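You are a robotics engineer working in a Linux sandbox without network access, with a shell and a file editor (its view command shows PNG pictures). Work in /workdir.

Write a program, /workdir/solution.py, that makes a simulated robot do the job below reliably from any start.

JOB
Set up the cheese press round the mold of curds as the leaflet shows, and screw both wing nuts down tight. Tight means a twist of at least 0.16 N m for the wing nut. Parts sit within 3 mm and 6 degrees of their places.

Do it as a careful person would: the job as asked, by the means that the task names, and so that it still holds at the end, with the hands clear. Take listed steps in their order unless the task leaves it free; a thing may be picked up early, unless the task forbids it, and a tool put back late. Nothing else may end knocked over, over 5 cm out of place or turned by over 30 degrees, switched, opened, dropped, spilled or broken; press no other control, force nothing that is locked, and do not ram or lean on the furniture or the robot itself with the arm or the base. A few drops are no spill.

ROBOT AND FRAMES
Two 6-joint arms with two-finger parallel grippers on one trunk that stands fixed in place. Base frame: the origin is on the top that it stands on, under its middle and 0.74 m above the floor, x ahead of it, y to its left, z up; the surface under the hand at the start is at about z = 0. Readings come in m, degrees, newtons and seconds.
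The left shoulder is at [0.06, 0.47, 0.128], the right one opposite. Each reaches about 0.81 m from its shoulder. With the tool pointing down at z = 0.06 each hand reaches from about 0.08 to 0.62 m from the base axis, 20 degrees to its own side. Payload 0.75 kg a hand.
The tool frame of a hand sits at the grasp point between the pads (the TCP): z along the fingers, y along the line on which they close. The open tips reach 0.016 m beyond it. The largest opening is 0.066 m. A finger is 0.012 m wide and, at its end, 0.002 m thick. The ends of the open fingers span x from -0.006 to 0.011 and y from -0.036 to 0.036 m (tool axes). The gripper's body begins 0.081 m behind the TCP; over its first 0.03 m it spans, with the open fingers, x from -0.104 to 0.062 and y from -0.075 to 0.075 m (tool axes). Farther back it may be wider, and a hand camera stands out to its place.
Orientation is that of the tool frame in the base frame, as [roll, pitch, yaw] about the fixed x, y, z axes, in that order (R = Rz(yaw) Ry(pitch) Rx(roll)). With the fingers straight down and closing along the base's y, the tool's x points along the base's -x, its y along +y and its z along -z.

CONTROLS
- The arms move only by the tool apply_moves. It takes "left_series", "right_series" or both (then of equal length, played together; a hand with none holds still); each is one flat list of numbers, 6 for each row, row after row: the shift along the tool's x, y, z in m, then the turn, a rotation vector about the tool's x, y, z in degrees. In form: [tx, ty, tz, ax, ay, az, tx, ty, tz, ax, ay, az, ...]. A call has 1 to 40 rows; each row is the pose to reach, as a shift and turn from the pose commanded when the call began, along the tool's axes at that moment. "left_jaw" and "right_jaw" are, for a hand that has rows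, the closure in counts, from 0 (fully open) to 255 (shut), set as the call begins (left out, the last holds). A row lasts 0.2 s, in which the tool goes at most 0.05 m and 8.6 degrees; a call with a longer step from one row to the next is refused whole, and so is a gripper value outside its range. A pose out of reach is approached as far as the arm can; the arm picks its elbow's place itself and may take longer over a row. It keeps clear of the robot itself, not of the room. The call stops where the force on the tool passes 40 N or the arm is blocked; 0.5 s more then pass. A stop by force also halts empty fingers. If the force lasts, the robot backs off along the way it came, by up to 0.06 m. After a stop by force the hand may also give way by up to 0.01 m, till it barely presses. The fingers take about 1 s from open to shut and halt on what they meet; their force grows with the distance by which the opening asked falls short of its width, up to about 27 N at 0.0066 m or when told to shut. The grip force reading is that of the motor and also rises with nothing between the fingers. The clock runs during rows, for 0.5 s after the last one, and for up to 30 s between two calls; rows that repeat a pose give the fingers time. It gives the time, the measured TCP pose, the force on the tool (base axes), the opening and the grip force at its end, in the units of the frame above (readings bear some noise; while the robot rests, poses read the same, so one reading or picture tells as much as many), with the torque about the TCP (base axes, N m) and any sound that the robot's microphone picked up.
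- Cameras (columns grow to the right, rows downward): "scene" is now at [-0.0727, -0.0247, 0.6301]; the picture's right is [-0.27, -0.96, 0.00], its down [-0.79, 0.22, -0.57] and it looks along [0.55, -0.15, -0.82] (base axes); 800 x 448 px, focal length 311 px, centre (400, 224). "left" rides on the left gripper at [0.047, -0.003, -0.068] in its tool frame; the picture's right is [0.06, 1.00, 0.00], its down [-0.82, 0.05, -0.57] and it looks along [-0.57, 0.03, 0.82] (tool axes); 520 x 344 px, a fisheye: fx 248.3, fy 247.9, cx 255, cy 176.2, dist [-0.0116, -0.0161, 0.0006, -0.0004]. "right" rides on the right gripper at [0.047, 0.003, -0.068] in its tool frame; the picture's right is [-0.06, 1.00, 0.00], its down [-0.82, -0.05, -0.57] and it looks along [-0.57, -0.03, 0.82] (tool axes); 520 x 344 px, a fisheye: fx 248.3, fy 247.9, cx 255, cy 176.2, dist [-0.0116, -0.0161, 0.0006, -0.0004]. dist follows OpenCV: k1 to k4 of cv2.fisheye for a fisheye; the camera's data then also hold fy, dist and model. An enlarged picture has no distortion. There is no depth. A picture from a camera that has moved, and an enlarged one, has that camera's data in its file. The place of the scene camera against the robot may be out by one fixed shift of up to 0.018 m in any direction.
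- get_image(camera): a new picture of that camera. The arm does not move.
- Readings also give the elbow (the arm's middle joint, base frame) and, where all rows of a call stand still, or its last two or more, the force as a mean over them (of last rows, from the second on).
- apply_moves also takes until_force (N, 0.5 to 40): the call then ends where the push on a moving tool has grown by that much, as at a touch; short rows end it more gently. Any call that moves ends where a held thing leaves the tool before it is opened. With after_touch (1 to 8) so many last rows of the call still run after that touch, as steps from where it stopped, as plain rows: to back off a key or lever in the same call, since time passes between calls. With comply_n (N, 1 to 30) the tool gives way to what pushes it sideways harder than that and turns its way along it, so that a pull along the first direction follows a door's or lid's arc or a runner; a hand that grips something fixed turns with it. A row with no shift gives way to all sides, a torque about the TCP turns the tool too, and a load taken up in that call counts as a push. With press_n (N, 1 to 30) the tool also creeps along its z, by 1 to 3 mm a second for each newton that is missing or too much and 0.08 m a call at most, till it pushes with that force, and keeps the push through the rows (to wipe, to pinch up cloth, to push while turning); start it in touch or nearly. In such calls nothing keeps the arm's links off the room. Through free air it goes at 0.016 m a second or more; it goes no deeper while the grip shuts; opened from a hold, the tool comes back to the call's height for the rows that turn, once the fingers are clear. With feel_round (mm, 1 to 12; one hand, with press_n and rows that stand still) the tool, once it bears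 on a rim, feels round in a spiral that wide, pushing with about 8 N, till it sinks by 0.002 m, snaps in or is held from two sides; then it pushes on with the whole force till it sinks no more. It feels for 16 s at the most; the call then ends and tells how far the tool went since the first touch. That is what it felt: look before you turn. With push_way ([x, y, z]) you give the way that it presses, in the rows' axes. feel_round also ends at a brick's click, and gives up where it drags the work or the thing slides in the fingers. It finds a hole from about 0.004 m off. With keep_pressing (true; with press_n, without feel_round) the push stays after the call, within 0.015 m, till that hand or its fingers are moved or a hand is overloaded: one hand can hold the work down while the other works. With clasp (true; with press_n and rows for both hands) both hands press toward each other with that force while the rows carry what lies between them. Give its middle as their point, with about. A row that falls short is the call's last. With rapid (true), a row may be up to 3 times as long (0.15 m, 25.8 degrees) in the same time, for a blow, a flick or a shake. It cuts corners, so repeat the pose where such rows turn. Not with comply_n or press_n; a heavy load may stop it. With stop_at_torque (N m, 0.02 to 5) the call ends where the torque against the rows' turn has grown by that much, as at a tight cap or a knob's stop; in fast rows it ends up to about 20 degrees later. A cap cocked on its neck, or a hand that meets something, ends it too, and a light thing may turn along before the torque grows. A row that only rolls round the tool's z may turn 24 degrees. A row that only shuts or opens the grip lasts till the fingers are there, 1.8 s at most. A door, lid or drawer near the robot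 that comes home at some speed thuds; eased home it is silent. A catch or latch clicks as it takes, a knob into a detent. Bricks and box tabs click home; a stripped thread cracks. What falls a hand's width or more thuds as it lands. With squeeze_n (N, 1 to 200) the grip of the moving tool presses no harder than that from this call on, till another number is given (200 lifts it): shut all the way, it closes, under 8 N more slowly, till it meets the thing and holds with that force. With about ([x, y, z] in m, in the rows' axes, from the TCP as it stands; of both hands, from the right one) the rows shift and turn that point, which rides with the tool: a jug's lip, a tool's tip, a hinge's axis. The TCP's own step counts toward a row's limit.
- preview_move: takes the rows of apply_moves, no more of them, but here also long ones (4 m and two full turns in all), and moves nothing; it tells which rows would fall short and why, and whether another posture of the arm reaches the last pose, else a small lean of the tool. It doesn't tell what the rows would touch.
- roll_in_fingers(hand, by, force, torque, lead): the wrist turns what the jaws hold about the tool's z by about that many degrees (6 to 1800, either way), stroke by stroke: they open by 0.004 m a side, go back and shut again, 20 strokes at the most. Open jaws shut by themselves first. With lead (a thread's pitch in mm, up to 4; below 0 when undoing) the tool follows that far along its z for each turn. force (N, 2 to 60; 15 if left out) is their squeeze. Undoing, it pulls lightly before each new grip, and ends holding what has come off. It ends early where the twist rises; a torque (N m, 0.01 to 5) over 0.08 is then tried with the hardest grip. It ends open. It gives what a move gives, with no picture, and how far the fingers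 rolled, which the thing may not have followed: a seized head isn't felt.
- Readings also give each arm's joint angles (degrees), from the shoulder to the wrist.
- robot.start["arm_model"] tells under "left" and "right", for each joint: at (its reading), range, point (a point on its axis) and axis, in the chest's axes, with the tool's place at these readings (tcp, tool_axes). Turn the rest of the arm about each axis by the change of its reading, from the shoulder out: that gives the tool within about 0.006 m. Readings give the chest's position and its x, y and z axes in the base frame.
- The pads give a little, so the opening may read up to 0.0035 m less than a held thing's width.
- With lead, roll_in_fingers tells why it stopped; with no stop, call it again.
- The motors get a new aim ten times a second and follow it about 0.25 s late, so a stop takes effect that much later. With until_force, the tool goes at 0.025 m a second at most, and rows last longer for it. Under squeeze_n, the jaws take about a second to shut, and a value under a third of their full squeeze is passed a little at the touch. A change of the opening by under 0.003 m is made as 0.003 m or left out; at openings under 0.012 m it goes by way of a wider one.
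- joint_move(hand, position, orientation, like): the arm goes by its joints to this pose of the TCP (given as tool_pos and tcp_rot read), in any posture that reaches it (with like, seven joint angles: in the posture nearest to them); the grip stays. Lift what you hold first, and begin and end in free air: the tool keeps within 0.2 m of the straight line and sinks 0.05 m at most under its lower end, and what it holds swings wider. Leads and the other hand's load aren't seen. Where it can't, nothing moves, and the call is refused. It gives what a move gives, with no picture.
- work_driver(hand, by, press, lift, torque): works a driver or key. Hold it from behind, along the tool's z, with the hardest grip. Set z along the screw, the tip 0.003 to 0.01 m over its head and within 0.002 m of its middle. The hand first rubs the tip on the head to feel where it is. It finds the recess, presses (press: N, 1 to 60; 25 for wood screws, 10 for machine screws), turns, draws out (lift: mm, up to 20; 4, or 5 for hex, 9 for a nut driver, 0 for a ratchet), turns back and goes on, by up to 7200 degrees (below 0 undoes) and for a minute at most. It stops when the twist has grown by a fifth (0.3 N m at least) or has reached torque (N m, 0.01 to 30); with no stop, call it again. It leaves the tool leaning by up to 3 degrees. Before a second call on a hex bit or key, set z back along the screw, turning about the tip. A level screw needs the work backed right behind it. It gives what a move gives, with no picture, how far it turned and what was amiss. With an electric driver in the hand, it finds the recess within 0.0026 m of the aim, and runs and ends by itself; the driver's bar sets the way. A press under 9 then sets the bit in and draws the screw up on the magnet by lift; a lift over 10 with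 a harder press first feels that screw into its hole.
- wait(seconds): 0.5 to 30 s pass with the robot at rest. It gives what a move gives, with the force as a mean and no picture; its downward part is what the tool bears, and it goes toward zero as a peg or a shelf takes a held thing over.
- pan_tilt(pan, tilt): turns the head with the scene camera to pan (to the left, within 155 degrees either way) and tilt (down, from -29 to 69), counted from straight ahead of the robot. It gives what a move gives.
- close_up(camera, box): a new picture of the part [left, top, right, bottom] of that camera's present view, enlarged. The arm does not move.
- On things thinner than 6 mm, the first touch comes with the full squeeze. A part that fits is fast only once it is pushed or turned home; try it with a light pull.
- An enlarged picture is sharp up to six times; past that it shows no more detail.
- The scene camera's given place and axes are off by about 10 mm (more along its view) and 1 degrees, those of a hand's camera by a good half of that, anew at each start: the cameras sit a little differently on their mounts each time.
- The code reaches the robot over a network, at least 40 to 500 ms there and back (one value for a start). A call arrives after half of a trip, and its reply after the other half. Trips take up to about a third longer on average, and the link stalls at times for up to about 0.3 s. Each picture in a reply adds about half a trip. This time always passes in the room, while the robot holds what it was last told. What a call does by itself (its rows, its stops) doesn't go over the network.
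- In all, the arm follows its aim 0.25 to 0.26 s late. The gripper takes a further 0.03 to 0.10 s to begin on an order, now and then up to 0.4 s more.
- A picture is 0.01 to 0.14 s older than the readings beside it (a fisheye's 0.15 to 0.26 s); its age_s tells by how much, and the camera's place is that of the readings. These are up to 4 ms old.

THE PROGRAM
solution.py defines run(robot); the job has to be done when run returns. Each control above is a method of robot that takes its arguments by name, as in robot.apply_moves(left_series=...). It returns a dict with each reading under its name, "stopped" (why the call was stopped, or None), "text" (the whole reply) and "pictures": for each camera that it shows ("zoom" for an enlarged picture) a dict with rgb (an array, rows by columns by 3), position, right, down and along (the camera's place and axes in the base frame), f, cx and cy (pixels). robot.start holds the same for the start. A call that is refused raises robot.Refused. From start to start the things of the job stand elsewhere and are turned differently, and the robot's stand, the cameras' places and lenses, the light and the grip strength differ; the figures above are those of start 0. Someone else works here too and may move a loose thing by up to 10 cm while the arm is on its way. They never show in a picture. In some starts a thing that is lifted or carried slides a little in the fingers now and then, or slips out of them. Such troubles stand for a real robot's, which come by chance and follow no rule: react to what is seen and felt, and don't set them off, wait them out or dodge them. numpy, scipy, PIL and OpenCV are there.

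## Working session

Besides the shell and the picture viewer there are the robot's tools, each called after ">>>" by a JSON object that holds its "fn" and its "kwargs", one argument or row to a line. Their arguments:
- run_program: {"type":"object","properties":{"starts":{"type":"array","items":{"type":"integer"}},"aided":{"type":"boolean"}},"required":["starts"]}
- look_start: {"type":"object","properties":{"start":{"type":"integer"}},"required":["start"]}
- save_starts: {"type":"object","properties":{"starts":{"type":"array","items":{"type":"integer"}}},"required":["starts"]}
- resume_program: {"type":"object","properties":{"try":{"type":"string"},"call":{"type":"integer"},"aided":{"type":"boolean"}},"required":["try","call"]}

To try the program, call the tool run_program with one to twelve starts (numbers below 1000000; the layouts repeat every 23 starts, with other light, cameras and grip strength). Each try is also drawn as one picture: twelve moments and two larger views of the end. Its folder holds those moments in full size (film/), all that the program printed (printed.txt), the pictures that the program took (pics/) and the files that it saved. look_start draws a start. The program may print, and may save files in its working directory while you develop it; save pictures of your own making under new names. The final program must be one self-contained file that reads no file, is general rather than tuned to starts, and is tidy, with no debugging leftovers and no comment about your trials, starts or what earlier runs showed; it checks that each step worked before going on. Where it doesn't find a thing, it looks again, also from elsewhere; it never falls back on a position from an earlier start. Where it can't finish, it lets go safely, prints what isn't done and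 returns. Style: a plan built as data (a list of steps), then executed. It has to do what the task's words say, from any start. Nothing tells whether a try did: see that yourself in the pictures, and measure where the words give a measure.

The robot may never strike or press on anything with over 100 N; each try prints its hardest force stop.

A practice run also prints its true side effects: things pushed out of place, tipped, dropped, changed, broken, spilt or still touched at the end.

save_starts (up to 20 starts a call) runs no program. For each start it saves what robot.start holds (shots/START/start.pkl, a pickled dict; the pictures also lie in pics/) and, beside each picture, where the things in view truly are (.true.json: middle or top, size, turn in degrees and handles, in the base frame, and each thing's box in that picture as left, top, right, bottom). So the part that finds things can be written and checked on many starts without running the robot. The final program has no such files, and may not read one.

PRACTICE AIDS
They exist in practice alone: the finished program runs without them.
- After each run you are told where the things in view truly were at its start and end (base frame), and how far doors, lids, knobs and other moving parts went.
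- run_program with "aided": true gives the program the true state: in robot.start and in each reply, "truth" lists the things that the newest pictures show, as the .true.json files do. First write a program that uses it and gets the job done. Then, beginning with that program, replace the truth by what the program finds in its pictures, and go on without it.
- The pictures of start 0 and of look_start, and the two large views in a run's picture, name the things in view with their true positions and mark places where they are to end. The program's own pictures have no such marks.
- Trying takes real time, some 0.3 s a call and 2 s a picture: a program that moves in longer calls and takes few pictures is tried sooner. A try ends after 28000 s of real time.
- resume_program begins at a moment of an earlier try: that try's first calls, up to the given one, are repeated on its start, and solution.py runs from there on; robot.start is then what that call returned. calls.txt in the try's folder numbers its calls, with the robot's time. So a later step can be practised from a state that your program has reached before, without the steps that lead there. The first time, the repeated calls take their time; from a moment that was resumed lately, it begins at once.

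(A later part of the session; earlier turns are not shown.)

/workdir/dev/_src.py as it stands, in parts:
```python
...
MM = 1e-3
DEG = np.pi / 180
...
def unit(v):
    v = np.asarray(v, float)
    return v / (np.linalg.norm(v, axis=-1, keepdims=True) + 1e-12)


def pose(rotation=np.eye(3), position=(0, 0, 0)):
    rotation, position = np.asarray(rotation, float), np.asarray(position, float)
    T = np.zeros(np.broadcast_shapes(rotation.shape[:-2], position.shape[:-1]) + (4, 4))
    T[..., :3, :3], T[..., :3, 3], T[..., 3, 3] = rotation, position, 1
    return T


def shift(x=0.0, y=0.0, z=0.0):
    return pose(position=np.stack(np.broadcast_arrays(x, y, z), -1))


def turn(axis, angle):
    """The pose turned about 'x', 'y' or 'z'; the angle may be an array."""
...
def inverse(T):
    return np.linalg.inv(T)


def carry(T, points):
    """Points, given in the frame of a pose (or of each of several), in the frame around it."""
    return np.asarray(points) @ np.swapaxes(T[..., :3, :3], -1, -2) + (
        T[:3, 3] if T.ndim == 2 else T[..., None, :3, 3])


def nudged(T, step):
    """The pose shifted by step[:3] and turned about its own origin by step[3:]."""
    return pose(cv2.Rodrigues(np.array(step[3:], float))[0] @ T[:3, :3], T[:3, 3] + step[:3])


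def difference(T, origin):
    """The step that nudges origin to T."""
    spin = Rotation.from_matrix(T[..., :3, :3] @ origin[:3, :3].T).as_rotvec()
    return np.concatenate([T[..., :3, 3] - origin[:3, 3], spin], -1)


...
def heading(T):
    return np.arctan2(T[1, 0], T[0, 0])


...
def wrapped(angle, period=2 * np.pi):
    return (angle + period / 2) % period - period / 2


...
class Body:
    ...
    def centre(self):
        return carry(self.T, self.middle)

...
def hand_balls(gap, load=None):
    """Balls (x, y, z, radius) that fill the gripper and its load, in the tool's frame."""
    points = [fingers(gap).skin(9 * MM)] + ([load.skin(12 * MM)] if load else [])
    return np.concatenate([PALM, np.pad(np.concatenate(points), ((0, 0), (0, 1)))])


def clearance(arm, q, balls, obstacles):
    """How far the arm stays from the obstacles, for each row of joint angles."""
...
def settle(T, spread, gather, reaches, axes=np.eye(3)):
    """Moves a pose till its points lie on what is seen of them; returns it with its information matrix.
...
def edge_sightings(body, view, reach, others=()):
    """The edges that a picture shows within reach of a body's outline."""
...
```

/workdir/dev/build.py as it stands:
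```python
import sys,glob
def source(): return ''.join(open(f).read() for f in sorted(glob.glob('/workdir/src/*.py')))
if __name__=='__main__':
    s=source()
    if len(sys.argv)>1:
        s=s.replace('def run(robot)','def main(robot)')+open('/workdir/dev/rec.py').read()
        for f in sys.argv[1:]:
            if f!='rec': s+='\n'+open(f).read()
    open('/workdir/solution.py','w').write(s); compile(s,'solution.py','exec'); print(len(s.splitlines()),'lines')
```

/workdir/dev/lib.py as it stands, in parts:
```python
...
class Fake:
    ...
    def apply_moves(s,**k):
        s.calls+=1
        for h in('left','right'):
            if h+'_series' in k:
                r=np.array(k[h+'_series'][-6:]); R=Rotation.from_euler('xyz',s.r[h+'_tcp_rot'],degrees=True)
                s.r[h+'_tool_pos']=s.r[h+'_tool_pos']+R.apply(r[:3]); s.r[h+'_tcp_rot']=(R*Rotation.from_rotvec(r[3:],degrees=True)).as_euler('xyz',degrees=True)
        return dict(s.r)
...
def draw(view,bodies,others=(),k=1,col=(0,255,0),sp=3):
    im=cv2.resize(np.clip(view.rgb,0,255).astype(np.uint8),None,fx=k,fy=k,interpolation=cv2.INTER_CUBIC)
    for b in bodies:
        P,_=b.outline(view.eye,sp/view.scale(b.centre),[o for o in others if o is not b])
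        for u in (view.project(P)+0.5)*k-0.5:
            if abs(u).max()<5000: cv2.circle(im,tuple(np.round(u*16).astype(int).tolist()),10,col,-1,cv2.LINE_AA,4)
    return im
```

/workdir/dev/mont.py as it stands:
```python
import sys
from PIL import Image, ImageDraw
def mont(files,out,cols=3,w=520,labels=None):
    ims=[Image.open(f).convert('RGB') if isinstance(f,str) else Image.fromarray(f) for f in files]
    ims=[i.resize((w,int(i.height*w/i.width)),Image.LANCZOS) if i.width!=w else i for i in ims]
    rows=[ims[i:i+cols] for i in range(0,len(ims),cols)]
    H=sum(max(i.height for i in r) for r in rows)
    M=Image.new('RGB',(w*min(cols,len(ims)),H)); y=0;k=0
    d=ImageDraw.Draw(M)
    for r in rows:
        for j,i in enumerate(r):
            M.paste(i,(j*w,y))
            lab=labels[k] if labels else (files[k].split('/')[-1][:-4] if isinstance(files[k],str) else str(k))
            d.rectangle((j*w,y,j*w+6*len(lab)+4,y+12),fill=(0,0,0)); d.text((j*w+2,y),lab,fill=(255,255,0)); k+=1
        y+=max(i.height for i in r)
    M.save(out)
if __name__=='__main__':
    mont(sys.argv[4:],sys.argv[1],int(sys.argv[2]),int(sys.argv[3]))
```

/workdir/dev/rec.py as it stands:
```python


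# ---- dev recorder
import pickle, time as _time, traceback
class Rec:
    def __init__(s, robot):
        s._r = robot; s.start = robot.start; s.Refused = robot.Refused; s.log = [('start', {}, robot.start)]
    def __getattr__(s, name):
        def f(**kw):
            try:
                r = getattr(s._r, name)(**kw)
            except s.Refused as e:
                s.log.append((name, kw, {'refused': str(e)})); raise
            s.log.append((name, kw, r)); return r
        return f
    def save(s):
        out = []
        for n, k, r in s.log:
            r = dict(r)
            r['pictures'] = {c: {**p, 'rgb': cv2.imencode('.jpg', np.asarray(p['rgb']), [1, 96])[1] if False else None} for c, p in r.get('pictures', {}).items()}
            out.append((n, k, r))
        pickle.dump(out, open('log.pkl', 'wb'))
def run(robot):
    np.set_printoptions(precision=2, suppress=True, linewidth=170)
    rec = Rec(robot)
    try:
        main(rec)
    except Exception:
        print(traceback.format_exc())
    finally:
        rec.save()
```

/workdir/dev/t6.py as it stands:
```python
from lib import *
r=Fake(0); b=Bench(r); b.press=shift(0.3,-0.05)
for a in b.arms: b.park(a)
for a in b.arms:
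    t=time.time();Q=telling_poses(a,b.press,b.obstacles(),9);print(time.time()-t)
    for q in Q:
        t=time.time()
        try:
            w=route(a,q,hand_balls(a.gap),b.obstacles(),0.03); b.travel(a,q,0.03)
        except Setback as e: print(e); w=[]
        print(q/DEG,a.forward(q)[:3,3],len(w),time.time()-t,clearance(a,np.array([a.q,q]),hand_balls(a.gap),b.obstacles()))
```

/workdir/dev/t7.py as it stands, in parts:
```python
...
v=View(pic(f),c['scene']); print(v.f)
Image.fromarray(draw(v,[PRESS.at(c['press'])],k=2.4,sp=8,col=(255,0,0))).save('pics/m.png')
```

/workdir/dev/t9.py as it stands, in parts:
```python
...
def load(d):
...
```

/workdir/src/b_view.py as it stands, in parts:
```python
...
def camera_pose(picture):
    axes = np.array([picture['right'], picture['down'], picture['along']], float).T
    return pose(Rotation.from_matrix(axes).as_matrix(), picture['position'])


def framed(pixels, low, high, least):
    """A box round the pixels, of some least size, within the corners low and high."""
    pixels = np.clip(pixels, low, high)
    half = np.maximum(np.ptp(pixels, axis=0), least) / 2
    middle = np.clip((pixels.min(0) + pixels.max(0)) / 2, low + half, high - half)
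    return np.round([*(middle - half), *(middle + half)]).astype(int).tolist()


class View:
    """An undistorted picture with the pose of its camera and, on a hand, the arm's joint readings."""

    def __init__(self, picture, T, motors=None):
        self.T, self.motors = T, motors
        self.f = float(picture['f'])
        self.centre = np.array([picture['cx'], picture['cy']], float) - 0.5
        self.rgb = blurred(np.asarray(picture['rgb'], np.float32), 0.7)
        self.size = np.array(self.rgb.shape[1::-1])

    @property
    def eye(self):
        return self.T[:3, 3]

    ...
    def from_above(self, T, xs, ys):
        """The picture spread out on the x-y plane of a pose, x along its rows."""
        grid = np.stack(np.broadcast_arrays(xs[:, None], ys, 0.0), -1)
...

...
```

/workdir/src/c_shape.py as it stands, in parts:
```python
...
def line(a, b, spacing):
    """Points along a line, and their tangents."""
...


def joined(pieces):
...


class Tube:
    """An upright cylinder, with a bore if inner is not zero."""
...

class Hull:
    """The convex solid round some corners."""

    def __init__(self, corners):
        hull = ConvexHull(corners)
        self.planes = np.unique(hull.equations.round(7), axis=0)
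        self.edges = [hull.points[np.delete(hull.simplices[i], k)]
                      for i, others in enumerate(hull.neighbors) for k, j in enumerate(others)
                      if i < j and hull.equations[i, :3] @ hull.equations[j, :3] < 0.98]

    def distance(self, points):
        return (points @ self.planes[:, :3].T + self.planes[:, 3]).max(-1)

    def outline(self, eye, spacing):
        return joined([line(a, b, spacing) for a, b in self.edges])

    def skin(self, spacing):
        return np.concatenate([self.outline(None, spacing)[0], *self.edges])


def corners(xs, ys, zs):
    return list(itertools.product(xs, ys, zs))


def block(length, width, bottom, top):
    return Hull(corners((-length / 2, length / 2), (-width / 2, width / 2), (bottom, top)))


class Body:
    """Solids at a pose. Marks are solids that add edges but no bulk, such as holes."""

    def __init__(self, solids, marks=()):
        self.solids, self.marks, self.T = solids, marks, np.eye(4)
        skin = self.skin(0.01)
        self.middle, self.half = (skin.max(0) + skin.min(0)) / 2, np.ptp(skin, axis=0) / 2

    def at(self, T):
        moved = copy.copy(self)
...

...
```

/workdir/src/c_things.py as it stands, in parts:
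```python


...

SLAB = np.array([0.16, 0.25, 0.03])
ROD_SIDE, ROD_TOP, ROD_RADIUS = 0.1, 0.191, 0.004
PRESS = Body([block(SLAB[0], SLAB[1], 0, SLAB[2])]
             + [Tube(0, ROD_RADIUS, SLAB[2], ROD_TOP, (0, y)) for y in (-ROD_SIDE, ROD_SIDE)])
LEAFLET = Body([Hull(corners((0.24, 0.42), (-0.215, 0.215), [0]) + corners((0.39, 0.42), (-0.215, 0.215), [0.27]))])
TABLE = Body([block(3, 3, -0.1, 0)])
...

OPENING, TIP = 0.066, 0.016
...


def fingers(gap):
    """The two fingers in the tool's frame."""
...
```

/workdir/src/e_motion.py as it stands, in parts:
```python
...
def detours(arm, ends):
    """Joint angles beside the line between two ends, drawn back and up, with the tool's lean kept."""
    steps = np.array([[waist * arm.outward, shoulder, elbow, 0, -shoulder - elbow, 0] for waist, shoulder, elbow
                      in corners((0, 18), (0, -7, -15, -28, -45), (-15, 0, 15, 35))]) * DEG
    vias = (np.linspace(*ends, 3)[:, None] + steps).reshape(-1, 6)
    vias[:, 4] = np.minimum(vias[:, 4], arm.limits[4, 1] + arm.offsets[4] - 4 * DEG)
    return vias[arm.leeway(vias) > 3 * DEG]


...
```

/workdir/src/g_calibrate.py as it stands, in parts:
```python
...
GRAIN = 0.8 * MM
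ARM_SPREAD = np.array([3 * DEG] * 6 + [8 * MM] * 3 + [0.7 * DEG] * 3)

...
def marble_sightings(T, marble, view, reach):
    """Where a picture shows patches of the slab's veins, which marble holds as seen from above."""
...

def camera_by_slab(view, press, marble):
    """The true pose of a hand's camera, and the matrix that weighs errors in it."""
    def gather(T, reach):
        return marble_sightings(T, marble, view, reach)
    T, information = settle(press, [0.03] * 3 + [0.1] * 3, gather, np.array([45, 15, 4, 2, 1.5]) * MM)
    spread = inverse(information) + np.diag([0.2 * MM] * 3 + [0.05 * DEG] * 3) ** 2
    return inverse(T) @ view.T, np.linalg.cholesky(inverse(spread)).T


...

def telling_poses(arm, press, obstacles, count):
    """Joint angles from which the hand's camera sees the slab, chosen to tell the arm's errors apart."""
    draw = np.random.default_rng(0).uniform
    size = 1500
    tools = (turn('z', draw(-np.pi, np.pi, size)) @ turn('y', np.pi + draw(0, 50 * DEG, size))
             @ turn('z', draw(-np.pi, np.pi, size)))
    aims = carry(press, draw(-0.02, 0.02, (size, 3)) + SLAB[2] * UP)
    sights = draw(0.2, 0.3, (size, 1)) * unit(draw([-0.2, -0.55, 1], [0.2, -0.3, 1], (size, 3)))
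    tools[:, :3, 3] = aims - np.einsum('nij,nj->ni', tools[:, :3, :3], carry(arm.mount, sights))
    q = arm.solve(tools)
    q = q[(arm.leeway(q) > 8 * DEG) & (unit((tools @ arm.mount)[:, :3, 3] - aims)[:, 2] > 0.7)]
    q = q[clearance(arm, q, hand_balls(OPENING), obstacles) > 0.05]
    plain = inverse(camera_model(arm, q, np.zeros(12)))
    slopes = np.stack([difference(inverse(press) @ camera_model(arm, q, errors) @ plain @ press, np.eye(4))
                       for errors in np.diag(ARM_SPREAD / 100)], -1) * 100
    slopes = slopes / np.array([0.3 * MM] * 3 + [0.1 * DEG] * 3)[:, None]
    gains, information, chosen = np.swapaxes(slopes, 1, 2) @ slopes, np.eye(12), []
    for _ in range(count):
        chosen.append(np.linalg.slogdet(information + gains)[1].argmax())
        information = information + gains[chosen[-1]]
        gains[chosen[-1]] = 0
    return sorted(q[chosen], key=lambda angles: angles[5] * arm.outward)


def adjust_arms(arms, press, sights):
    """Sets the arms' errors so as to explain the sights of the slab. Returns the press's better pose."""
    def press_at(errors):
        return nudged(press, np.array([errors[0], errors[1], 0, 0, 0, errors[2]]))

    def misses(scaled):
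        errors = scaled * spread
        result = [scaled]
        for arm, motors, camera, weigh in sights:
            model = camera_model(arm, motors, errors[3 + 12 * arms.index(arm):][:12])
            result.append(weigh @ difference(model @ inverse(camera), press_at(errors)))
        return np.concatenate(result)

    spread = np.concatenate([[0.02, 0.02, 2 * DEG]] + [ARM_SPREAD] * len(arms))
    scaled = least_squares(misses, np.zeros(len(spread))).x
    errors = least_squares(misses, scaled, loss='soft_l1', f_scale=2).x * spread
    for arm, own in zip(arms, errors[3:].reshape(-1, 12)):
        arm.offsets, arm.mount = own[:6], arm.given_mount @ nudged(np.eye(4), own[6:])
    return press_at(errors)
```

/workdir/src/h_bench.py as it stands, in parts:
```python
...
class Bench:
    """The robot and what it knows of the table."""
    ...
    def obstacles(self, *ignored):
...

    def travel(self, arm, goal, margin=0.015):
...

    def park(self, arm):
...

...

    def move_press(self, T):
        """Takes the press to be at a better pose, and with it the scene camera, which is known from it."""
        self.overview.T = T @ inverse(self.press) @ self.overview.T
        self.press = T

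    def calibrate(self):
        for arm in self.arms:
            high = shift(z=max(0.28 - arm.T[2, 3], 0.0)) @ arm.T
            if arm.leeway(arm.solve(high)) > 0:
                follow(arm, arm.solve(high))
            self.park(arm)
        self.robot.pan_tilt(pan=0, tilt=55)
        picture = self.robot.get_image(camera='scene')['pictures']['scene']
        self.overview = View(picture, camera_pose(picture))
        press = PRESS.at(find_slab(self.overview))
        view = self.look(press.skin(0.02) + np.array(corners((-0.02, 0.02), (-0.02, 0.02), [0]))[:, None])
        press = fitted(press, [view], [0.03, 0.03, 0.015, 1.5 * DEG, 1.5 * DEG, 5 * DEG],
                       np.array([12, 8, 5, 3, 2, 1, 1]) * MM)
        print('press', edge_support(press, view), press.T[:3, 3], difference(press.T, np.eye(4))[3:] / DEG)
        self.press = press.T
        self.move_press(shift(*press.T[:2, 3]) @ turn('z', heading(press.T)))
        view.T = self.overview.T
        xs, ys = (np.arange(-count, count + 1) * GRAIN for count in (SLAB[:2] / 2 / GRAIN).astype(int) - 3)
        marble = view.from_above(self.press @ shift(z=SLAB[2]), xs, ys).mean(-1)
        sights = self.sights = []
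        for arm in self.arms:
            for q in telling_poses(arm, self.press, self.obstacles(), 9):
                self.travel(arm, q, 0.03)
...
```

```bash
cd /workdir; cat > src/d_arm.py <<'EOF'


# ---------------------------------------------------------------- arms

JOINTS = [0, 1, 3, 4, 5, 6]
TOOL_AXES = pose([[0, 0, 1], [0, 1, 0], [-1, 0, 0]])
ELBOW_CRANK = np.arctan2(0.06, 0.3)
DEAD_BAND = np.array([0.1, 0.3, 0.4, 0.22, 0.18, 0.1]) * DEG
DEAD_BAND_BY_REACH = np.array([0, 1.1, 0, 0, 0, 0]) * DEG


class Linkage:
    """The kinematics of an arm with a given shoulder, link lengths and errors of its joint readings."""

    def __init__(self, shoulder, links, offsets=np.zeros(6)):
        self.shoulder, self.links, self.offsets = shoulder, links, offsets

    def frames(self, q):
        """The frames at the elbow, at the wrist and at the tool."""
        a = np.moveaxis(q + self.offsets, -1, 0)
        upper, fore, hand = self.links
        elbow = (self.shoulder @ turn('z', a[0]) @ turn('y', a[1] + ELBOW_CRANK) @ shift(z=upper)
                 @ turn('y', a[2] - ELBOW_CRANK - np.pi / 2))
        wrist = elbow @ shift(fore) @ turn('x', a[3]) @ turn('y', a[4])
        return elbow, wrist, wrist @ turn('x', a[5]) @ shift(hand) @ TOOL_AXES

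    def forward(self, q):
        return self.frames(q)[2]

    def solve(self, T):
        """The joint readings for tool poses, not a number where they are out of reach."""
        upper, fore, hand = self.links
        T = inverse(self.shoulder) @ T
        x, y, z = np.moveaxis(T[..., :3, 3] - hand * T[..., :3, 2], -1, 0)
        waist, level = np.arctan2(y, x), np.hypot(x, y)
        cosine = (level ** 2 + z ** 2 - upper ** 2 - fore ** 2) / (2 * upper * fore)
        bend = np.arccos(np.where(np.abs(cosine) <= 1, cosine, np.nan))
        lean = np.arctan2(level, z) - np.arctan2(fore * np.sin(bend), upper + fore * np.cos(bend))
        rest = turn('y', np.pi / 2 - lean - bend) @ turn('z', -waist) @ T @ TOOL_AXES.T
        angles = [waist, lean - ELBOW_CRANK, bend + ELBOW_CRANK, np.arctan2(rest[..., 1, 0], -rest[..., 2, 0]),
                  np.arccos(np.clip(rest[..., 0, 0], -1, 1)), np.arctan2(rest[..., 0, 1], rest[..., 0, 2])]
        return wrapped(np.stack(angles, -1) - self.offsets)


class Arm(Linkage):
    """One arm as calibrated. Its linkage `given` is the one by which the robot reads and commands it."""

    def __init__(self, robot, side):
        self.robot, self.side, self.readings = robot, side, robot.start
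        self.outward = 1 if side == 'left' else -1
        model = robot.start['arm_model'][side]
        shoulder, elbow, wrist = np.array(model['point'])[[1, 3, 5]]
        super().__init__(pose(position=shoulder + np.round(robot.start['chest position'], 3)),
                         np.linalg.norm([elbow - shoulder, wrist - elbow, model['tcp'] - wrist], axis=1))
        self.given = Linkage(self.shoulder, self.links)
        self.limits = np.array(model['range'])[JOINTS] * DEG
        self.limits[[2, 4], 0] = 24 * DEG, 12 * DEG
        self.lens = robot.start['pictures'][side]
        self.mount = self.given_mount = inverse(self.T) @ camera_pose(self.lens)
        self.play = np.zeros(6)

    def leeway(self, q):
        """How far joint angles are from the limits, a stretched elbow and a straight wrist."""
        return np.nan_to_num(np.minimum(q - self.limits[:, 0], self.limits[:, 1] - q).min(-1), nan=-1.0)

    @property
    def q(self):
        turned = Rotation.from_euler('xyz', self.readings[self.side + '_tcp_rot'], degrees=True)
        return self.given.solve(pose(turned.as_matrix(), self.readings[self.side + '_tool_pos']))

    @property
    def T(self):
        return self.forward(self.q)

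    @property
    def gap(self):
        return self.readings[self.side + '_finger_gap']

    def look(self, points):
        """An enlarged picture from the hand's camera of the part of its view that holds the points."""
        local = carry(inverse(self.T @ self.mount), points)
        angles = np.arctan2(np.linalg.norm(local[:, :2], axis=1, keepdims=True), local[:, 2:])
        pixels = self.lens['f'] * angles * unit(local[:, :2]) + [self.lens['cx'], self.lens['cy']]
        inset = np.array([60, 0])
        box = framed(pixels, inset, np.array(self.lens['rgb'].shape[1::-1]) - inset, 50)
        return View(self.robot.close_up(camera=self.side, box=box)['pictures']['zoom'], self.T @ self.mount)

    def dead_band(self, q):
        wrist = self.frames(q)[1][..., :2, 3]
        reach = np.linalg.norm(wrist - self.shoulder[:2, 3], axis=-1, keepdims=True)
        return DEAD_BAND + DEAD_BAND_BY_REACH * np.maximum(reach - 0.18, 0)

    def send(self, path, gap=None, **options):
        """One call that takes the joints along a path, leading each by its friction."""
        before, band = self.q, self.dead_band(self.q)
        plays, play, last = [], self.play, before
        for q in path:
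            moving = np.abs(q - last) > 0.06 * DEG
            play, last = np.where(moving, np.sign(q - last), play), np.where(moving, q, last)
            plays.append(play)
        aims = path + np.array(plays) * self.dead_band(path)
        steps = inverse(self.given.forward(before + self.play * band)) @ self.given.forward(aims)
        rows = difference(steps, np.eye(4)) / ([1] * 3 + [DEG] * 3)
        options[self.side + '_series'] = rows.ravel().tolist()
        if gap is not None:
            options[self.side + '_jaw'] = int(round(255 * (1 - np.clip(gap / OPENING, 0, 1))))
        self.readings = self.robot.apply_moves(**options)
        moved = self.q - before
        lag = np.clip((aims[-1] - self.q) / self.dead_band(self.q), -1, 1)
        self.play = np.where((np.abs(moved) > 0.25 * DEG) & (moved * play > 0), play, lag)
        return self.readings['stopped']
EOF
python3 - <<'EOF'
import re
def sub(f,a,b):
    s=open(f).read(); assert a in s,(f,a); open(f,'w').write(s.replace(a,b))
sub('src/b_view.py','''    """An undistorted picture with the pose of its camera and, on a hand, the arm's joint readings."""

    def __init__(self, picture, T, motors=None):
        self.T, self.motors = T, motors
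''','''    """An undistorted picture with the pose of its camera."""

    def __init__(self, picture, T):
        self.T = T
''')
s=open('src/c_shape.py').read()
i=s.index('class Hull:'); j=s.index('class Body:')
s=s[:i]+'''class Hull:
    """The convex solid round some corners, grown by a radius that rounds its edges."""

    def __init__(self, corners, rounding=0.0):
        hull = ConvexHull(corners)
        self.rounding, self.planes = rounding, np.unique(hull.equations.round(7), axis=0)
        self.edges = [(hull.points[np.delete(hull.simplices[i], k)], hull.equations[[i, j], :3])
                      for i, others in enumerate(hull.neighbors) for k, j in enumerate(others)
                      if i < j and hull.equations[i, :3] @ hull.equations[j, :3] < 0.98]

    def distance(self, points):
        return (points @ self.planes[:, :3].T + self.planes[:, 3]).max(-1) - self.rounding

    def outline(self, eye, spacing):
        pieces = []
        for ends, normals in self.edges:
            fronts = normals @ (eye - ends[0]) > 0
            if fronts[0] != fronts[1] or (fronts[0] and not self.rounding):
                aside = unit(np.cross(ends[1] - ends[0], eye - ends[0]))
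                pieces.append(line(*(ends + self.rounding * aside * np.sign(aside @ normals.sum(0))), spacing))
        return joined(pieces)

    def skin(self, spacing):
        grown = [ends + self.rounding * normals.sum(0) for ends, normals in self.edges]
        return np.concatenate([line(*ends, spacing)[0] for ends in grown] + [np.unique(np.vstack(grown), axis=0)])


def corners(xs, ys, zs):
    return list(itertools.product(xs, ys, zs))


def block(length, width, bottom, top, rounding=0.0):
    xs, ys = np.outer([length / 2 - rounding, width / 2 - rounding], [-1, 1])
    return Hull(corners(xs, ys, (bottom + rounding, top - rounding)), rounding)


'''+s[j:]
s=s.replace('''        return (points @ self.planes[:, :3].T + self.planes[:, 3]).max(-1) - self.rounding
''','''        heights = points @ self.planes[:, :3].T + self.planes[:, 3]
        if self.rounding:
            return np.linalg.norm(np.maximum(heights, 0), axis=-1) + np.minimum(heights.max(-1), 0) - self.rounding
        return heights.max(-1)
''')
open('src/c_shape.py','w').write(s)
sub('src/c_things.py','''SLAB = np.array([0.16, 0.25, 0.03])
ROD_SIDE, ROD_TOP, ROD_RADIUS = 0.1, 0.191, 0.004
PRESS = Body([block(SLAB[0], SLAB[1], 0, SLAB[2])]
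             + [Tube(0, ROD_RADIUS, SLAB[2], ROD_TOP, (0, y)) for y in (-ROD_SIDE, ROD_SIDE)])
''','''SLAB = np.array([0.16, 0.25, 0.033])
ROD_SIDE, ROD_TOP = 0.1, 0.191
PRESS = Body([block(SLAB[0], SLAB[1], 0.003, SLAB[2], 0.003)]
             + [Tube(0, radius, bottom, top, (0, y)) for y in (-ROD_SIDE, ROD_SIDE)
                for radius, bottom, top in ((0.0039, SLAB[2], ROD_TOP - 2 * MM), (0.003, ROD_TOP - 2 * MM, ROD_TOP))])
''')
sub('src/e_motion.py',"arm.limits[4, 1] + arm.offsets[4] - 4 * DEG","arm.limits[4, 1] - 4 * DEG")
s=open('src/g_calibrate.py').read()
s=s.replace("ARM_SPREAD = np.array([3 * DEG] * 6 + [8 * MM] * 3 + [0.7 * DEG] * 3)","""ARM_SPREAD = np.array([15 * MM, 15 * MM, 2 * MM, 0.25 * DEG, 0.25 * DEG, 0]
                      + [3 * DEG] * 6 + [8 * MM] * 3 + [0.7 * DEG] * 3)""")
i=s.index('def camera_by_slab'); j=s.index('def telling_poses')
s=s[:i]+'''def camera_by_press(view, press, marble, hand):
    """The true pose of a hand's camera, and the matrix that weighs the press's misplacement as seen by it."""
    def gather(T, reach):
        edges = edge_sightings(PRESS.at(T), view, reach, [hand]) if reach < 2 * MM else []
        return marble_sightings(T, marble, view, max(reach, 2 * MM)) + edges
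    T, information = settle(press, [0.03] * 3 + [0.1] * 3, gather, np.array([45, 15, 4, 2, 1, 1]) * MM)
    spread = inverse(information) + np.diag([0.2 * MM] * 3 + [0.05 * DEG] * 3) ** 2
    return press @ inverse(T) @ view.T, np.linalg.cholesky(inverse(spread)).T


def with_errors(arm, errors):
    """An arm's linkage and its camera's mount, given the errors of its shoulder, joints and mount."""
    linkage = Linkage(nudged(arm.given.shoulder, errors[:6]), arm.links, errors[6:12])
    return linkage, arm.given_mount @ nudged(np.eye(4), errors[12:])


def camera_model(arm, q, errors):
    linkage, mount = with_errors(arm, errors)
    return linkage.forward(q) @ mount


'''+s[j:]
s=s.replace("np.zeros(12)","0 * ARM_SPREAD").replace("np.eye(12)","np.eye(len(ARM_SPREAD))")
i=s.index('def adjust_arms')
s=s[:i]+'''def adjust_arm(arm, press, sights):
    """Sets an arm's errors so as to explain its sights of the press. Returns what is left unexplained."""
    q, cameras, weights = (np.array(column) for column in zip(*sights))

    def misses(scaled):
        misplaced = difference(camera_model(arm, q, scaled * ARM_SPREAD) @ inverse(cameras) @ press, press)
        return np.concatenate([scaled, np.einsum('nij,nj->ni', weights, misplaced).ravel()])

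    result = least_squares(misses, least_squares(misses, 0 * ARM_SPREAD).x, loss='soft_l1', f_scale=2)
    linkage, arm.mount = with_errors(arm, result.x * ARM_SPREAD)
    arm.shoulder, arm.offsets = linkage.shoulder, linkage.offsets
    return np.median(np.abs(result.fun))
'''
open('src/g_calibrate.py','w').write(s)
s=open('src/h_bench.py').read()
i=s.index('    def move_press'); j=s.index('    def calibrate')
s=s[:i]+s[j:]
i=s.index("        self.press = press.T")
s=s[:i]+'''        self.press = shift(*press.T[:2, 3]) @ turn('z', heading(press.T))
        view.T = self.overview.T = self.press @ inverse(press.T) @ view.T
        xs, ys = (np.arange(-count, count + 1) * GRAIN for count in (SLAB[:2] / 2 / GRAIN).astype(int) - 4)
        marble = view.from_above(self.press @ shift(z=SLAB[2]), xs, ys).mean(-1)
        for arm in self.arms:
            sights = arm.sights = []
            for q in telling_poses(arm, self.press, self.obstacles(), 10):
                self.travel(arm, q, 0.03)
                view = arm.look(carry(self.press, corners((-0.1, 0.1), (-0.14, 0.14), [SLAB[2]])))
                try:
                    sights.append((arm.q, *camera_by_press(view, self.press, marble, fingers(arm.gap).at(arm.T))))
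                except Setback as e:
                    print(e)
                    continue
                left = adjust_arm(arm, self.press, sights)
            print(arm.side, left)
            self.park(arm)
'''
open('src/h_bench.py','w').write(s)
EOF
cat > dev/e2.py <<'EOF'
def main(robot):
    import time
    b=Bench(robot); t=time.process_time(); b.calibrate(); print('cpu',time.process_time()-t)
    print('press',b.press[:3,3]*1e3,heading(b.press)/DEG)
    U6=np.array([MM]*3+[DEG]*3)
    for a in b.arms:
        print(a.side,difference(a.shoulder,a.given.shoulder)/U6,a.offsets/DEG,difference(inverse(a.given_mount)@a.mount,np.eye(4))/U6)
        print('  res',np.std([difference(a.forward(m)@a.mount@inverse(c)@b.press,b.press)/U6 for m,c,w in a.sights],0))
    for s in(1,-1): b.look(np.array(corners((0.08,0.62),(0.03*s,0.62*s),(0,0.05))))
    tr=robot.get_image(camera='scene')['truth']
    for t in tr:
        if 'board' in t['name'] or 'press' in t['name'] or 'cloth' in t['name']: continue
        b.look(np.array(t['centre'])+np.array(corners(*[(-1,1)]*3))*max(t['size'])*0.6)
    pickle.dump(dict(press=b.press,scene=b.overview.T,truth=tr,arms=[(a.shoulder,a.offsets,a.mount,a.sights) for a in b.arms]),open('cal.pkl','wb'))
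EOF
python3 dev/build.py dev/e2.py; python3 dev/t6.py | head -3
```

```text
827 lines
0.04654860496520996
[ -79.2    40.96   42.97   23.11   91.01 -149.06] [ 0.24 -0.06  0.16] 2 0.2502167224884033 [0.05 0.06]
[ -78.28   -4.82  106.8    13.49   50.14 -122.5 ] [0.18 0.06 0.2 ] 1 0.04072904586791992 [0.06 0.07]
```

>>> {"fn": "run_program", "kwargs": {
  "starts": [2,3],
  "aided": true
}}

```text
start 2: the program ran to its end; ended at 150 s after 70 calls; force stops 0; side effects: none; picture: runs/009_start2/film.png
truly, at the start (base frame, m): drip pan middle [0.176, 0.309, 0.019], turned -142.0 degrees; cheese mold middle [0.459, 0.353, 0.053], turned 38.0 degrees; follower disc middle [0.341, -0.187, 0.026], turned -88.0 degrees; pusher block middle [0.317, -0.385, 0.035], turned 34.0 degrees; cross bar middle [0.468, -0.361, 0.02], turned -43.0 degrees; thrust collar middle [0.184, -0.24, 0.012], turned 90.0 degrees; thrust collar middle [0.148, -0.138, 0.007], turned 92.0 degrees; wing nut middle [0.237, -0.331, 0.019], turned -21.0 degrees; wing nut middle [0.288, -0.11, 0.011], turned 1.0 degrees; cheese press base middle [0.305, 0.05, 0.095], turned -90.0 degrees; blue peg board middle [0.359, -0.252, 0.009], turned -88.0 degrees; cheese press leaflet middle [0.645, 0.05, 0.133], turned -90.0 degrees; blue cutting board middle [0.357, 0.352, 0.005], turned -91.0 degrees
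truly, at the end (base frame, m): drip pan middle [0.176, 0.309, 0.019], turned -142.0 degrees; cheese mold middle [0.459, 0.353, 0.053], turned 38.0 degrees; follower disc middle [0.341, -0.187, 0.026], turned -88.0 degrees; pusher block middle [0.317, -0.385, 0.035], turned 34.0 degrees; cross bar middle [0.468, -0.361, 0.02], turned -43.0 degrees; thrust collar middle [0.184, -0.24, 0.012], turned 90.0 degrees; thrust collar middle [0.148, -0.138, 0.007], turned 92.0 degrees; wing nut middle [0.237, -0.331, 0.019], turned -21.0 degrees; wing nut middle [0.288, -0.11, 0.011], turned 1.0 degrees; blue cutting board middle [0.357, 0.352, 0.005], turned -91.0 degrees; blue peg board middle [0.359, -0.252, 0.009], turned -88.0 degrees
press 0.9024919208775801 [ 0.3   0.05 -0.01] [0.33 0.04 1.  ]
left 0.4210861903814638
right 0.4047589549310192
cpu 7.314124787
press [297.13  49.75   0.  ] 1.001379892615394
left [-16.04  -4.14   0.48  -0.09   0.03   0.  ] [ 1.13 -0.11  0.32 -0.54 -0.82  2.57] [ 0.36  2.09 -1.98 -0.03 -0.14  0.05]
  res [0.3  0.1  0.23 0.05 0.08 0.02]
right [-1.72 -5.01 -0.37  0.01 -0.21  0.  ] [ 0.77  0.21 -0.1   0.75 -0.8   0.92] [ 3.04  0.28  1.59  0.36 -0.38 -0.22]
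  res [0.21 0.36 0.25 0.07 0.07 0.04]

start 3: the program ran to its end; ended at 136 s after 69 calls; force stops 0; side effects: none; picture: runs/009_start3/film.png
truly, at the start (base frame, m): drip pan middle [0.197, 0.323, 0.021], turned 103.0 degrees; cheese mold middle [0.487, 0.349, 0.053], turned 167.0 degrees; follower disc middle [0.34, -0.19, 0.026], turned -90.0 degrees; pusher block middle [0.326, -0.363, 0.035], turned 103.0 degrees; cross bar middle [0.474, -0.207, 0.02], turned 69.0 degrees; thrust collar middle [0.155, -0.31, 0.007], turned 103.0 degrees; thrust collar middle [0.168, -0.132, 0.01], turned -86.0 degrees; wing nut middle [0.138, -0.135, 0.009], turned 62.0 degrees; wing nut middle [0.175, -0.39, 0.009], turned 148.0 degrees; cheese press base middle [0.305, 0.05, 0.095], turned -90.0 degrees; blue peg board middle [0.355, -0.255, 0.009], turned -90.0 degrees; cheese press leaflet middle [0.645, 0.05, 0.133], turned -90.0 degrees; blue cutting board middle [0.345, 0.347, 0.005], turned -84.0 degrees
truly, at the end (base frame, m): drip pan middle [0.197, 0.323, 0.021], turned 103.0 degrees; cheese mold middle [0.487, 0.349, 0.053], turned 167.0 degrees; follower disc middle [0.34, -0.19, 0.026], turned -90.0 degrees; pusher block middle [0.326, -0.363, 0.035], turned 103.0 degrees; cross bar middle [0.474, -0.207, 0.02], turned 69.0 degrees; thrust collar middle [0.155, -0.31, 0.007], turned 103.0 degrees; thrust collar middle [0.168, -0.132, 0.01], turned -86.0 degrees; wing nut middle [0.138, -0.135, 0.009], turned 62.0 degrees; wing nut middle [0.175, -0.39, 0.009], turned 148.0 degrees; blue cutting board middle [0.345, 0.347, 0.005], turned -84.0 degrees; blue peg board middle [0.355, -0.255, 0.009], turned -90.0 degrees
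press 0.9004751193909353 [0.3  0.03 0.  ] [-0.56 -0.39 -1.35]
left 0.29966052340538585
right 0.6546181896898802
cpu 7.268227448999999
press [304.95  30.29   0.  ] -1.3463535579876713
left [ 12.83 -14.42   0.46  -0.07  -0.22   0.  ] [-1.32  0.05  0.49 -0.01  0.22 -0.83] [ 2.7  -3.09  4.89 -0.08  0.17  0.05]
  res [0.22 0.28 0.12 0.05 0.03 0.04]
right [-20.63 -12.22  -2.02  -0.13   0.48   0.  ] [-0.16 -0.29 -0.59 -3.44 -1.96 -1.49] [-2.2  -1.44  7.25  0.35 -0.46 -0.41]
  res [0.39 0.53 0.31 0.05 0.06 0.06]
```

```bash
cd /workdir; cat > dev/aid.py <<'EOF'
U6=np.array([MM]*3+[DEG]*3)
def truth_of(b,r=None):
    r=r or b.robot.get_image(camera='scene')
    return r['truth']
def frame_of(b):
    cy=round(b.press[1,3]/0.05)*0.05
    return b.press@shift(-0.305,-cy)
def keep(views,name='views.pkl'):
    pickle.dump([(tag,dict(rgb=v.raw,f=v.f,cx=v.centre[0]+.5,cy=v.centre[1]+.5),v.T,hand) for tag,v,hand in views],open(name,'wb'))
_vi=View.__init__
def _init(s,p,T): _vi(s,p,T); s.raw=np.asarray(p['rgb'],np.uint8)
View.__init__=_init
EOF
cat > dev/e3.py <<'EOF'
def main(robot):
    b=Bench(robot); b.calibrate(); F=frame_of(b); tr=truth_of(b); views=[]
    th=[t for t in tr if not any(k in t['name'] for k in('board','press','cloth'))]
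    for i,t in enumerate(th):
        s=t['size']; c=carry(F,t['centre'])
        b.parts[i]=Body([block(s[0],s[1] if t['tilt']<20 else s[0],0,t['foot_top_z'][1])]).at(shift(*c[:2])@turn('z',t['yaw']*DEG))
    rng=np.random.default_rng(0); draw=rng.uniform
    for i,t in enumerate(th):
        c=carry(F,t['centre']); arm=b.arms[0 if c[1]>0 else 1]; size=3000; r=max(t['size'])
        tools=turn('z',draw(-np.pi,np.pi,size))@turn('y',np.pi+draw(0,65*DEG,size))@turn('z',draw(-np.pi,np.pi,size))
        s=np.clip(r*1.2,0.125,0.2)*unit(draw([-0.1,-0.45,1],[0.1,-0.15,1],(size,3)))
        tools[:,:3,3]=c-np.einsum('nij,nj->ni',tools[:,:3,:3],carry(arm.mount,s))
        q=arm.solve(tools); q=q[arm.leeway(q)>6*DEG]; q=q[clearance(arm,q,hand_balls(OPENING),b.obstacles())>0.018]
        dirs=unit((arm.forward(q)@arm.mount)[:,:3,3]-c); ch=[dirs[:,2].argmax()]
        for k in range(3): ch.append((dirs@dirs[ch].T).max(1).argmin())
        for k in ch:
            try: b.travel(arm,q[k],0.015)
            except Setback as e: print(e); continue
            v=arm.look(c+np.array(corners(*[(-1,1)]*3))*r*0.5); views.append(((i,t,c),v,(arm.T,arm.gap)))
        if i==1 or i==len(th)-1: b.park(arm)
    keep(views)
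EOF
python3 dev/build.py dev/aid.py dev/e3.py
```

```text
847 lines
```

>>> {"fn": "run_program", "kwargs": {
  "starts": [11,5],
  "aided": true
}}

```text
start 11: the program ran to its end; ended at 154 s after 70 calls; force stops 0; side effects: none; picture: runs/010_start11/film.png
truly, at the start (base frame, m): drip pan middle [0.227, 0.39, 0.021], turned -124.0 degrees; cheese mold middle [0.402, 0.334, 0.053], turned -84.0 degrees; follower disc middle [0.34, -0.24, 0.026], turned -90.0 degrees; pusher block middle [0.366, -0.418, 0.035], turned 78.0 degrees; cross bar middle [0.48, -0.269, 0.02], turned 108.0 degrees; thrust collar middle [0.209, -0.171, 0.017], turned -170.0 degrees; thrust collar middle [0.229, -0.381, 0.017], turned 79.0 degrees; wing nut middle [0.177, -0.301, 0.011], turned 70.0 degrees; wing nut middle [0.15, -0.236, 0.009], turned -15.0 degrees; blue cutting board middle [0.347, 0.349, 0.005], turned -84.0 degrees; blue peg board middle [0.355, -0.305, 0.009], turned -90.0 degrees
truly, at the end (base frame, m): drip pan middle [0.227, 0.39, 0.021], turned -124.0 degrees; cheese mold middle [0.402, 0.334, 0.053], turned -84.0 degrees; follower disc middle [0.34, -0.24, 0.026], turned -90.0 degrees; pusher block middle [0.366, -0.418, 0.035], turned 78.0 degrees; cross bar middle [0.48, -0.269, 0.02], turned 108.0 degrees; thrust collar middle [0.209, -0.171, 0.017], turned -170.0 degrees; thrust collar middle [0.229, -0.381, 0.017], turned 79.0 degrees; wing nut middle [0.177, -0.301, 0.011], turned 70.0 degrees; wing nut middle [0.15, -0.236, 0.009], turned -15.0 degrees; blue cutting board middle [0.347, 0.349, 0.005], turned -84.0 degrees; blue peg board middle [0.355, -0.305, 0.009], turned -90.0 degrees
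press 0.9023607970628282 [ 0.3   0.01 -0.  ] [ 0.63 -0.21 -0.67]
left 0.33135921812083147
right 0.4437240112959966
Traceback (most recent call last):
  File "solution.py", line 808, in run
    main(rec)
    ~~~~^^^^^
  File "solution.py", line 840, in main
    dirs=unit((arm.forward(q)@arm.mount)[:,:3,3]-c); ch=[dirs[:,2].argmax()]
                                                         ~~~~~~~~~~~~~~~~^^
ValueError: attempt to get argmax of an empty sequence

start 5: the program ran to its end; ended at 171 s after 72 calls; force stops 0; side effects: none; picture: runs/010_start5/film.png
truly, at the start (base frame, m): drip pan middle [0.222, 0.24, 0.021], turned -84.0 degrees; cheese mold middle [0.426, 0.333, 0.053], turned -64.0 degrees; follower disc middle [0.339, -0.317, 0.026], turned 84.0 degrees; pusher block middle [0.342, -0.541, 0.021], turned -7.0 degrees; cross bar middle [0.461, -0.447, 0.02], turned 101.0 degrees; thrust collar middle [0.188, -0.32, 0.017], turned 99.0 degrees; thrust collar middle [0.187, -0.378, 0.017], turned 39.0 degrees; wing nut middle [0.279, -0.452, 0.019], turned -88.0 degrees; wing nut middle [0.233, -0.295, 0.019], turned 60.0 degrees; blue peg board middle [0.348, -0.358, 0.009], turned -94.0 degrees; blue cutting board middle [0.326, 0.291, 0.005], turned -95.0 degrees
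truly, at the end (base frame, m): drip pan middle [0.222, 0.24, 0.021], turned -84.0 degrees; cheese mold middle [0.426, 0.333, 0.053], turned -64.0 degrees; follower disc middle [0.339, -0.317, 0.026], turned 84.0 degrees; pusher block middle [0.342, -0.541, 0.021], turned -7.0 degrees; cross bar middle [0.461, -0.447, 0.02], turned 101.0 degrees; thrust collar middle [0.188, -0.32, 0.017], turned 99.0 degrees; thrust collar middle [0.187, -0.378, 0.017], turned 39.0 degrees; wing nut middle [0.279, -0.452, 0.019], turned -88.0 degrees; wing nut middle [0.233, -0.295, 0.019], turned 60.0 degrees; blue cutting board middle [0.326, 0.291, 0.005], turned -95.0 degrees; cheese press base middle [0.305, -0.05, 0.095], turned -90.0 degrees; blue peg board middle [0.348, -0.358, 0.009], turned -94.0 degrees
press 0.9027295360619129 [ 0.32 -0.03 -0.01] [ 0.93 -0.66  0.74]
left 0.33848299425233375
right 0.5089454605916276
Traceback (most recent call last):
  File "solution.py", line 808, in run
    main(rec)
    ~~~~^^^^^
  File "solution.py", line 840, in main
    dirs=unit((arm.forward(q)@arm.mount)[:,:3,3]-c); ch=[dirs[:,2].argmax()]
                                                         ~~~~~~~~~~~~~~~~^^
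ValueError: attempt to get argmax of an empty sequence
```

```bash
cd /workdir; sed -i 's/s=np.clip(r\*1.2,0.125,0.2)\*/s=(0.13+0.6*min(r,0.15))*/; s/b.obstacles())>0.018\]/b.obstacles())>0.014]\n        if not len(q): print("none",t); continue/; s/b.travel(arm,q\[k\],0.015)/b.travel(arm,q[k],0.012)/' dev/e3.py; python3 dev/build.py dev/aid.py dev/e3.py
```

```text
848 lines
```

>>> {"fn": "run_program", "kwargs": {
  "starts": [11,5],
  "aided": true
}}

```text
start 11: the program ran to its end; ended at 441 s after 171 calls; force stops 0; side effects: none; picture: runs/011_start11/film.png
truly, at the start (base frame, m): drip pan middle [0.227, 0.39, 0.021], turned -124.0 degrees; cheese mold middle [0.402, 0.334, 0.053], turned -84.0 degrees; follower disc middle [0.34, -0.24, 0.026], turned -90.0 degrees; pusher block middle [0.366, -0.418, 0.035], turned 78.0 degrees; cross bar middle [0.48, -0.269, 0.02], turned 108.0 degrees; thrust collar middle [0.209, -0.171, 0.017], turned -170.0 degrees; thrust collar middle [0.229, -0.381, 0.017], turned 79.0 degrees; wing nut middle [0.177, -0.301, 0.011], turned 70.0 degrees; wing nut middle [0.15, -0.236, 0.009], turned -15.0 degrees; blue cutting board middle [0.347, 0.349, 0.005], turned -84.0 degrees; blue peg board middle [0.355, -0.305, 0.009], turned -90.0 degrees
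truly, at the end (base frame, m): drip pan middle [0.227, 0.39, 0.021], turned -124.0 degrees; cheese mold middle [0.402, 0.334, 0.053], turned -84.0 degrees; follower disc middle [0.34, -0.24, 0.026], turned -90.0 degrees; pusher block middle [0.366, -0.418, 0.035], turned 78.0 degrees; cross bar middle [0.48, -0.269, 0.02], turned 108.0 degrees; thrust collar middle [0.209, -0.171, 0.017], turned -170.0 degrees; thrust collar middle [0.229, -0.381, 0.017], turned 79.0 degrees; wing nut middle [0.177, -0.301, 0.011], turned 70.0 degrees; wing nut middle [0.15, -0.236, 0.009], turned -15.0 degrees; blue cutting board middle [0.347, 0.349, 0.005], turned -84.0 degrees; blue peg board middle [0.355, -0.305, 0.009], turned -90.0 degrees
press 0.9025334059612096 [ 0.3   0.01 -0.  ] [ 0.63 -0.21 -0.67]
left 0.4630435223567926
right 0.5174201377013481

start 5: the program ran to its end; ended at 209 s after 86 calls; force stops 0; side effects: none; picture: runs/011_start5/film.png
truly, at the start (base frame, m): drip pan middle [0.222, 0.24, 0.021], turned -84.0 degrees; cheese mold middle [0.426, 0.333, 0.053], turned -64.0 degrees; follower disc middle [0.339, -0.317, 0.026], turned 84.0 degrees; pusher block middle [0.342, -0.541, 0.021], turned -7.0 degrees; cross bar middle [0.461, -0.447, 0.02], turned 101.0 degrees; thrust collar middle [0.188, -0.32, 0.017], turned 99.0 degrees; thrust collar middle [0.187, -0.378, 0.017], turned 39.0 degrees; wing nut middle [0.279, -0.452, 0.019], turned -88.0 degrees; wing nut middle [0.233, -0.295, 0.019], turned 60.0 degrees; blue peg board middle [0.348, -0.358, 0.009], turned -94.0 degrees; blue cutting board middle [0.326, 0.291, 0.005], turned -95.0 degrees
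truly, at the end (base frame, m): drip pan middle [0.222, 0.24, 0.021], turned -84.0 degrees; cheese mold middle [0.426, 0.333, 0.053], turned -64.0 degrees; follower disc middle [0.339, -0.317, 0.026], turned 84.0 degrees; pusher block middle [0.342, -0.541, 0.021], turned -7.0 degrees; cross bar middle [0.461, -0.447, 0.02], turned 101.0 degrees; thrust collar middle [0.188, -0.32, 0.017], turned 99.0 degrees; thrust collar middle [0.187, -0.378, 0.017], turned 39.0 degrees; wing nut middle [0.279, -0.452, 0.019], turned -88.0 degrees; wing nut middle [0.233, -0.295, 0.019], turned 60.0 degrees; blue cutting board middle [0.326, 0.291, 0.005], turned -95.0 degrees; cheese press base middle [0.305, -0.05, 0.095], turned -90.0 degrees; blue peg board middle [0.348, -0.358, 0.009], turned -94.0 degrees; cheese press leaflet middle [0.638, 0.021, 0.133], turned -91.0 degrees
press 0.9028200875291007 [ 0.32 -0.03 -0.01] [ 0.93 -0.67  0.75]
left 0.3874557316613148
right 0.5802060311187669
Traceback (most recent call last):
  File "solution.py", line 808, in run
    main(rec)
    ~~~~^^^^^
  File "solution.py", line 847, in main
    if i==1 or i==len(th)-1: b.park(arm)
                             ~~~~~~^^^^^
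  File "solution.py", line 744, in park
    self.travel(arm, arm.solve(shift(0.27, 0.56 * arm.outward, 0.3) @ turn('y', np.pi)), 0.03)
    ~~~~~~~~~~~^^^^^^^^^^^^^^^^^^^^^^^^^^^^^^^^^^^^^^^^^^^^^^^^^^^^^^^^^^^^^^^^^^^^^^^^^^^^^^^
  File "solution.py", line 739, in travel
    for corner in route(arm, goal, hand_balls(arm.gap), self.obstacles(), margin):
                  ~~~~~^^^^^^^^^^^^^^^^^^^^^^^^^^^^^^^^^^^^^^^^^^^^^^^^^^^^^^^^^^
  File "solution.py", line 544, in route
    raise Setback(f'the {arm.side} arm finds no free way')
<run_path>.Setback: the left arm finds no free way
```

```bash
cd /workdir; python3 - <<'EOF'
import json,glob
for n in range(20):
    S={}
    for f in glob.glob(f'shots/{n}/pics/*.true.json'):
        for t in json.load(open(f))['things']:
            if 'leaflet' in t['name'] or 'cloth' in t['name'] or 'base' in t['name']: S[t['name']]=(t['centre'],t['yaw'],t['size'])
    print(n,S)
EOF
cat > dev/t12.py <<'EOF'
from lib import *
V=pickle.load(open(sys.argv[1]+'/views.pkl','rb'))
sel=[v for v in V if any(k in v[0][1]['name'] for k in sys.argv[2:])]
mont([v[1]['rgb'] for v in sel],'pics/m.png',4,480,[str(V.index(v)) if 0 else str([id(x) for x in V].index(id(v))) for v in sel])
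EOF
python3 dev/t12.py runs/011_start11 pan mold follower pusher
```

```text
0 {}
1 {'cheese press base': ([0.305, -0.05, 0.095], -90.0, [0.25, 0.16, 0.191])}
2 {'cheese press base': ([0.305, 0.05, 0.095], -90.0, [0.25, 0.16, 0.191]), 'cheese press leaflet': ([0.645, 0.05, 0.133], -90.0, [0.42, 0.193, 0.265])}
3 {'cheese press base': ([0.305, 0.05, 0.095], -90.0, [0.25, 0.16, 0.191]), 'cheese press leaflet': ([0.645, 0.05, 0.133], -90.0, [0.42, 0.193, 0.265])}
4 {'cheese press base': ([0.305, 0.0, 0.095], -90.0, [0.25, 0.16, 0.191]), 'cheese press leaflet': ([0.645, 0.0, 0.133], -90.0, [0.42, 0.193, 0.265])}
5 {}
6 {'cheese press base': ([0.305, -0.05, 0.095], -90.0, [0.25, 0.16, 0.191])}
7 {'cheese press base': ([0.305, 0.05, 0.095], -90.0, [0.25, 0.16, 0.191]), 'cheese press leaflet': ([0.644, 0.055, 0.133], -90.0, [0.42, 0.193, 0.265])}
8 {}
9 {}
10 {'cheese press base': ([0.305, 0.0, 0.095], -90.0, [0.25, 0.16, 0.191]), 'cheese press leaflet': ([0.645, 0.0, 0.133], -90.0, [0.42, 0.193, 0.265])}
11 {}
12 {}
13 {'cheese press base': ([0.305, -0.05, 0.095], -90.0, [0.25, 0.16, 0.191])}
14 {}
15 {}
16 {'cheese press base': ([0.305, -0.05, 0.095], -90.0, [0.25, 0.16, 0.191])}
17 {'cheese press base': ([0.305, 0.05, 0.095], -90.0, [0.25, 0.16, 0.191]), 'cheese press leaflet': ([0.638, 0.083, 0.133], -91.0, [0.42, 0.193, 0.265])}
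18 {}
19 {}
```

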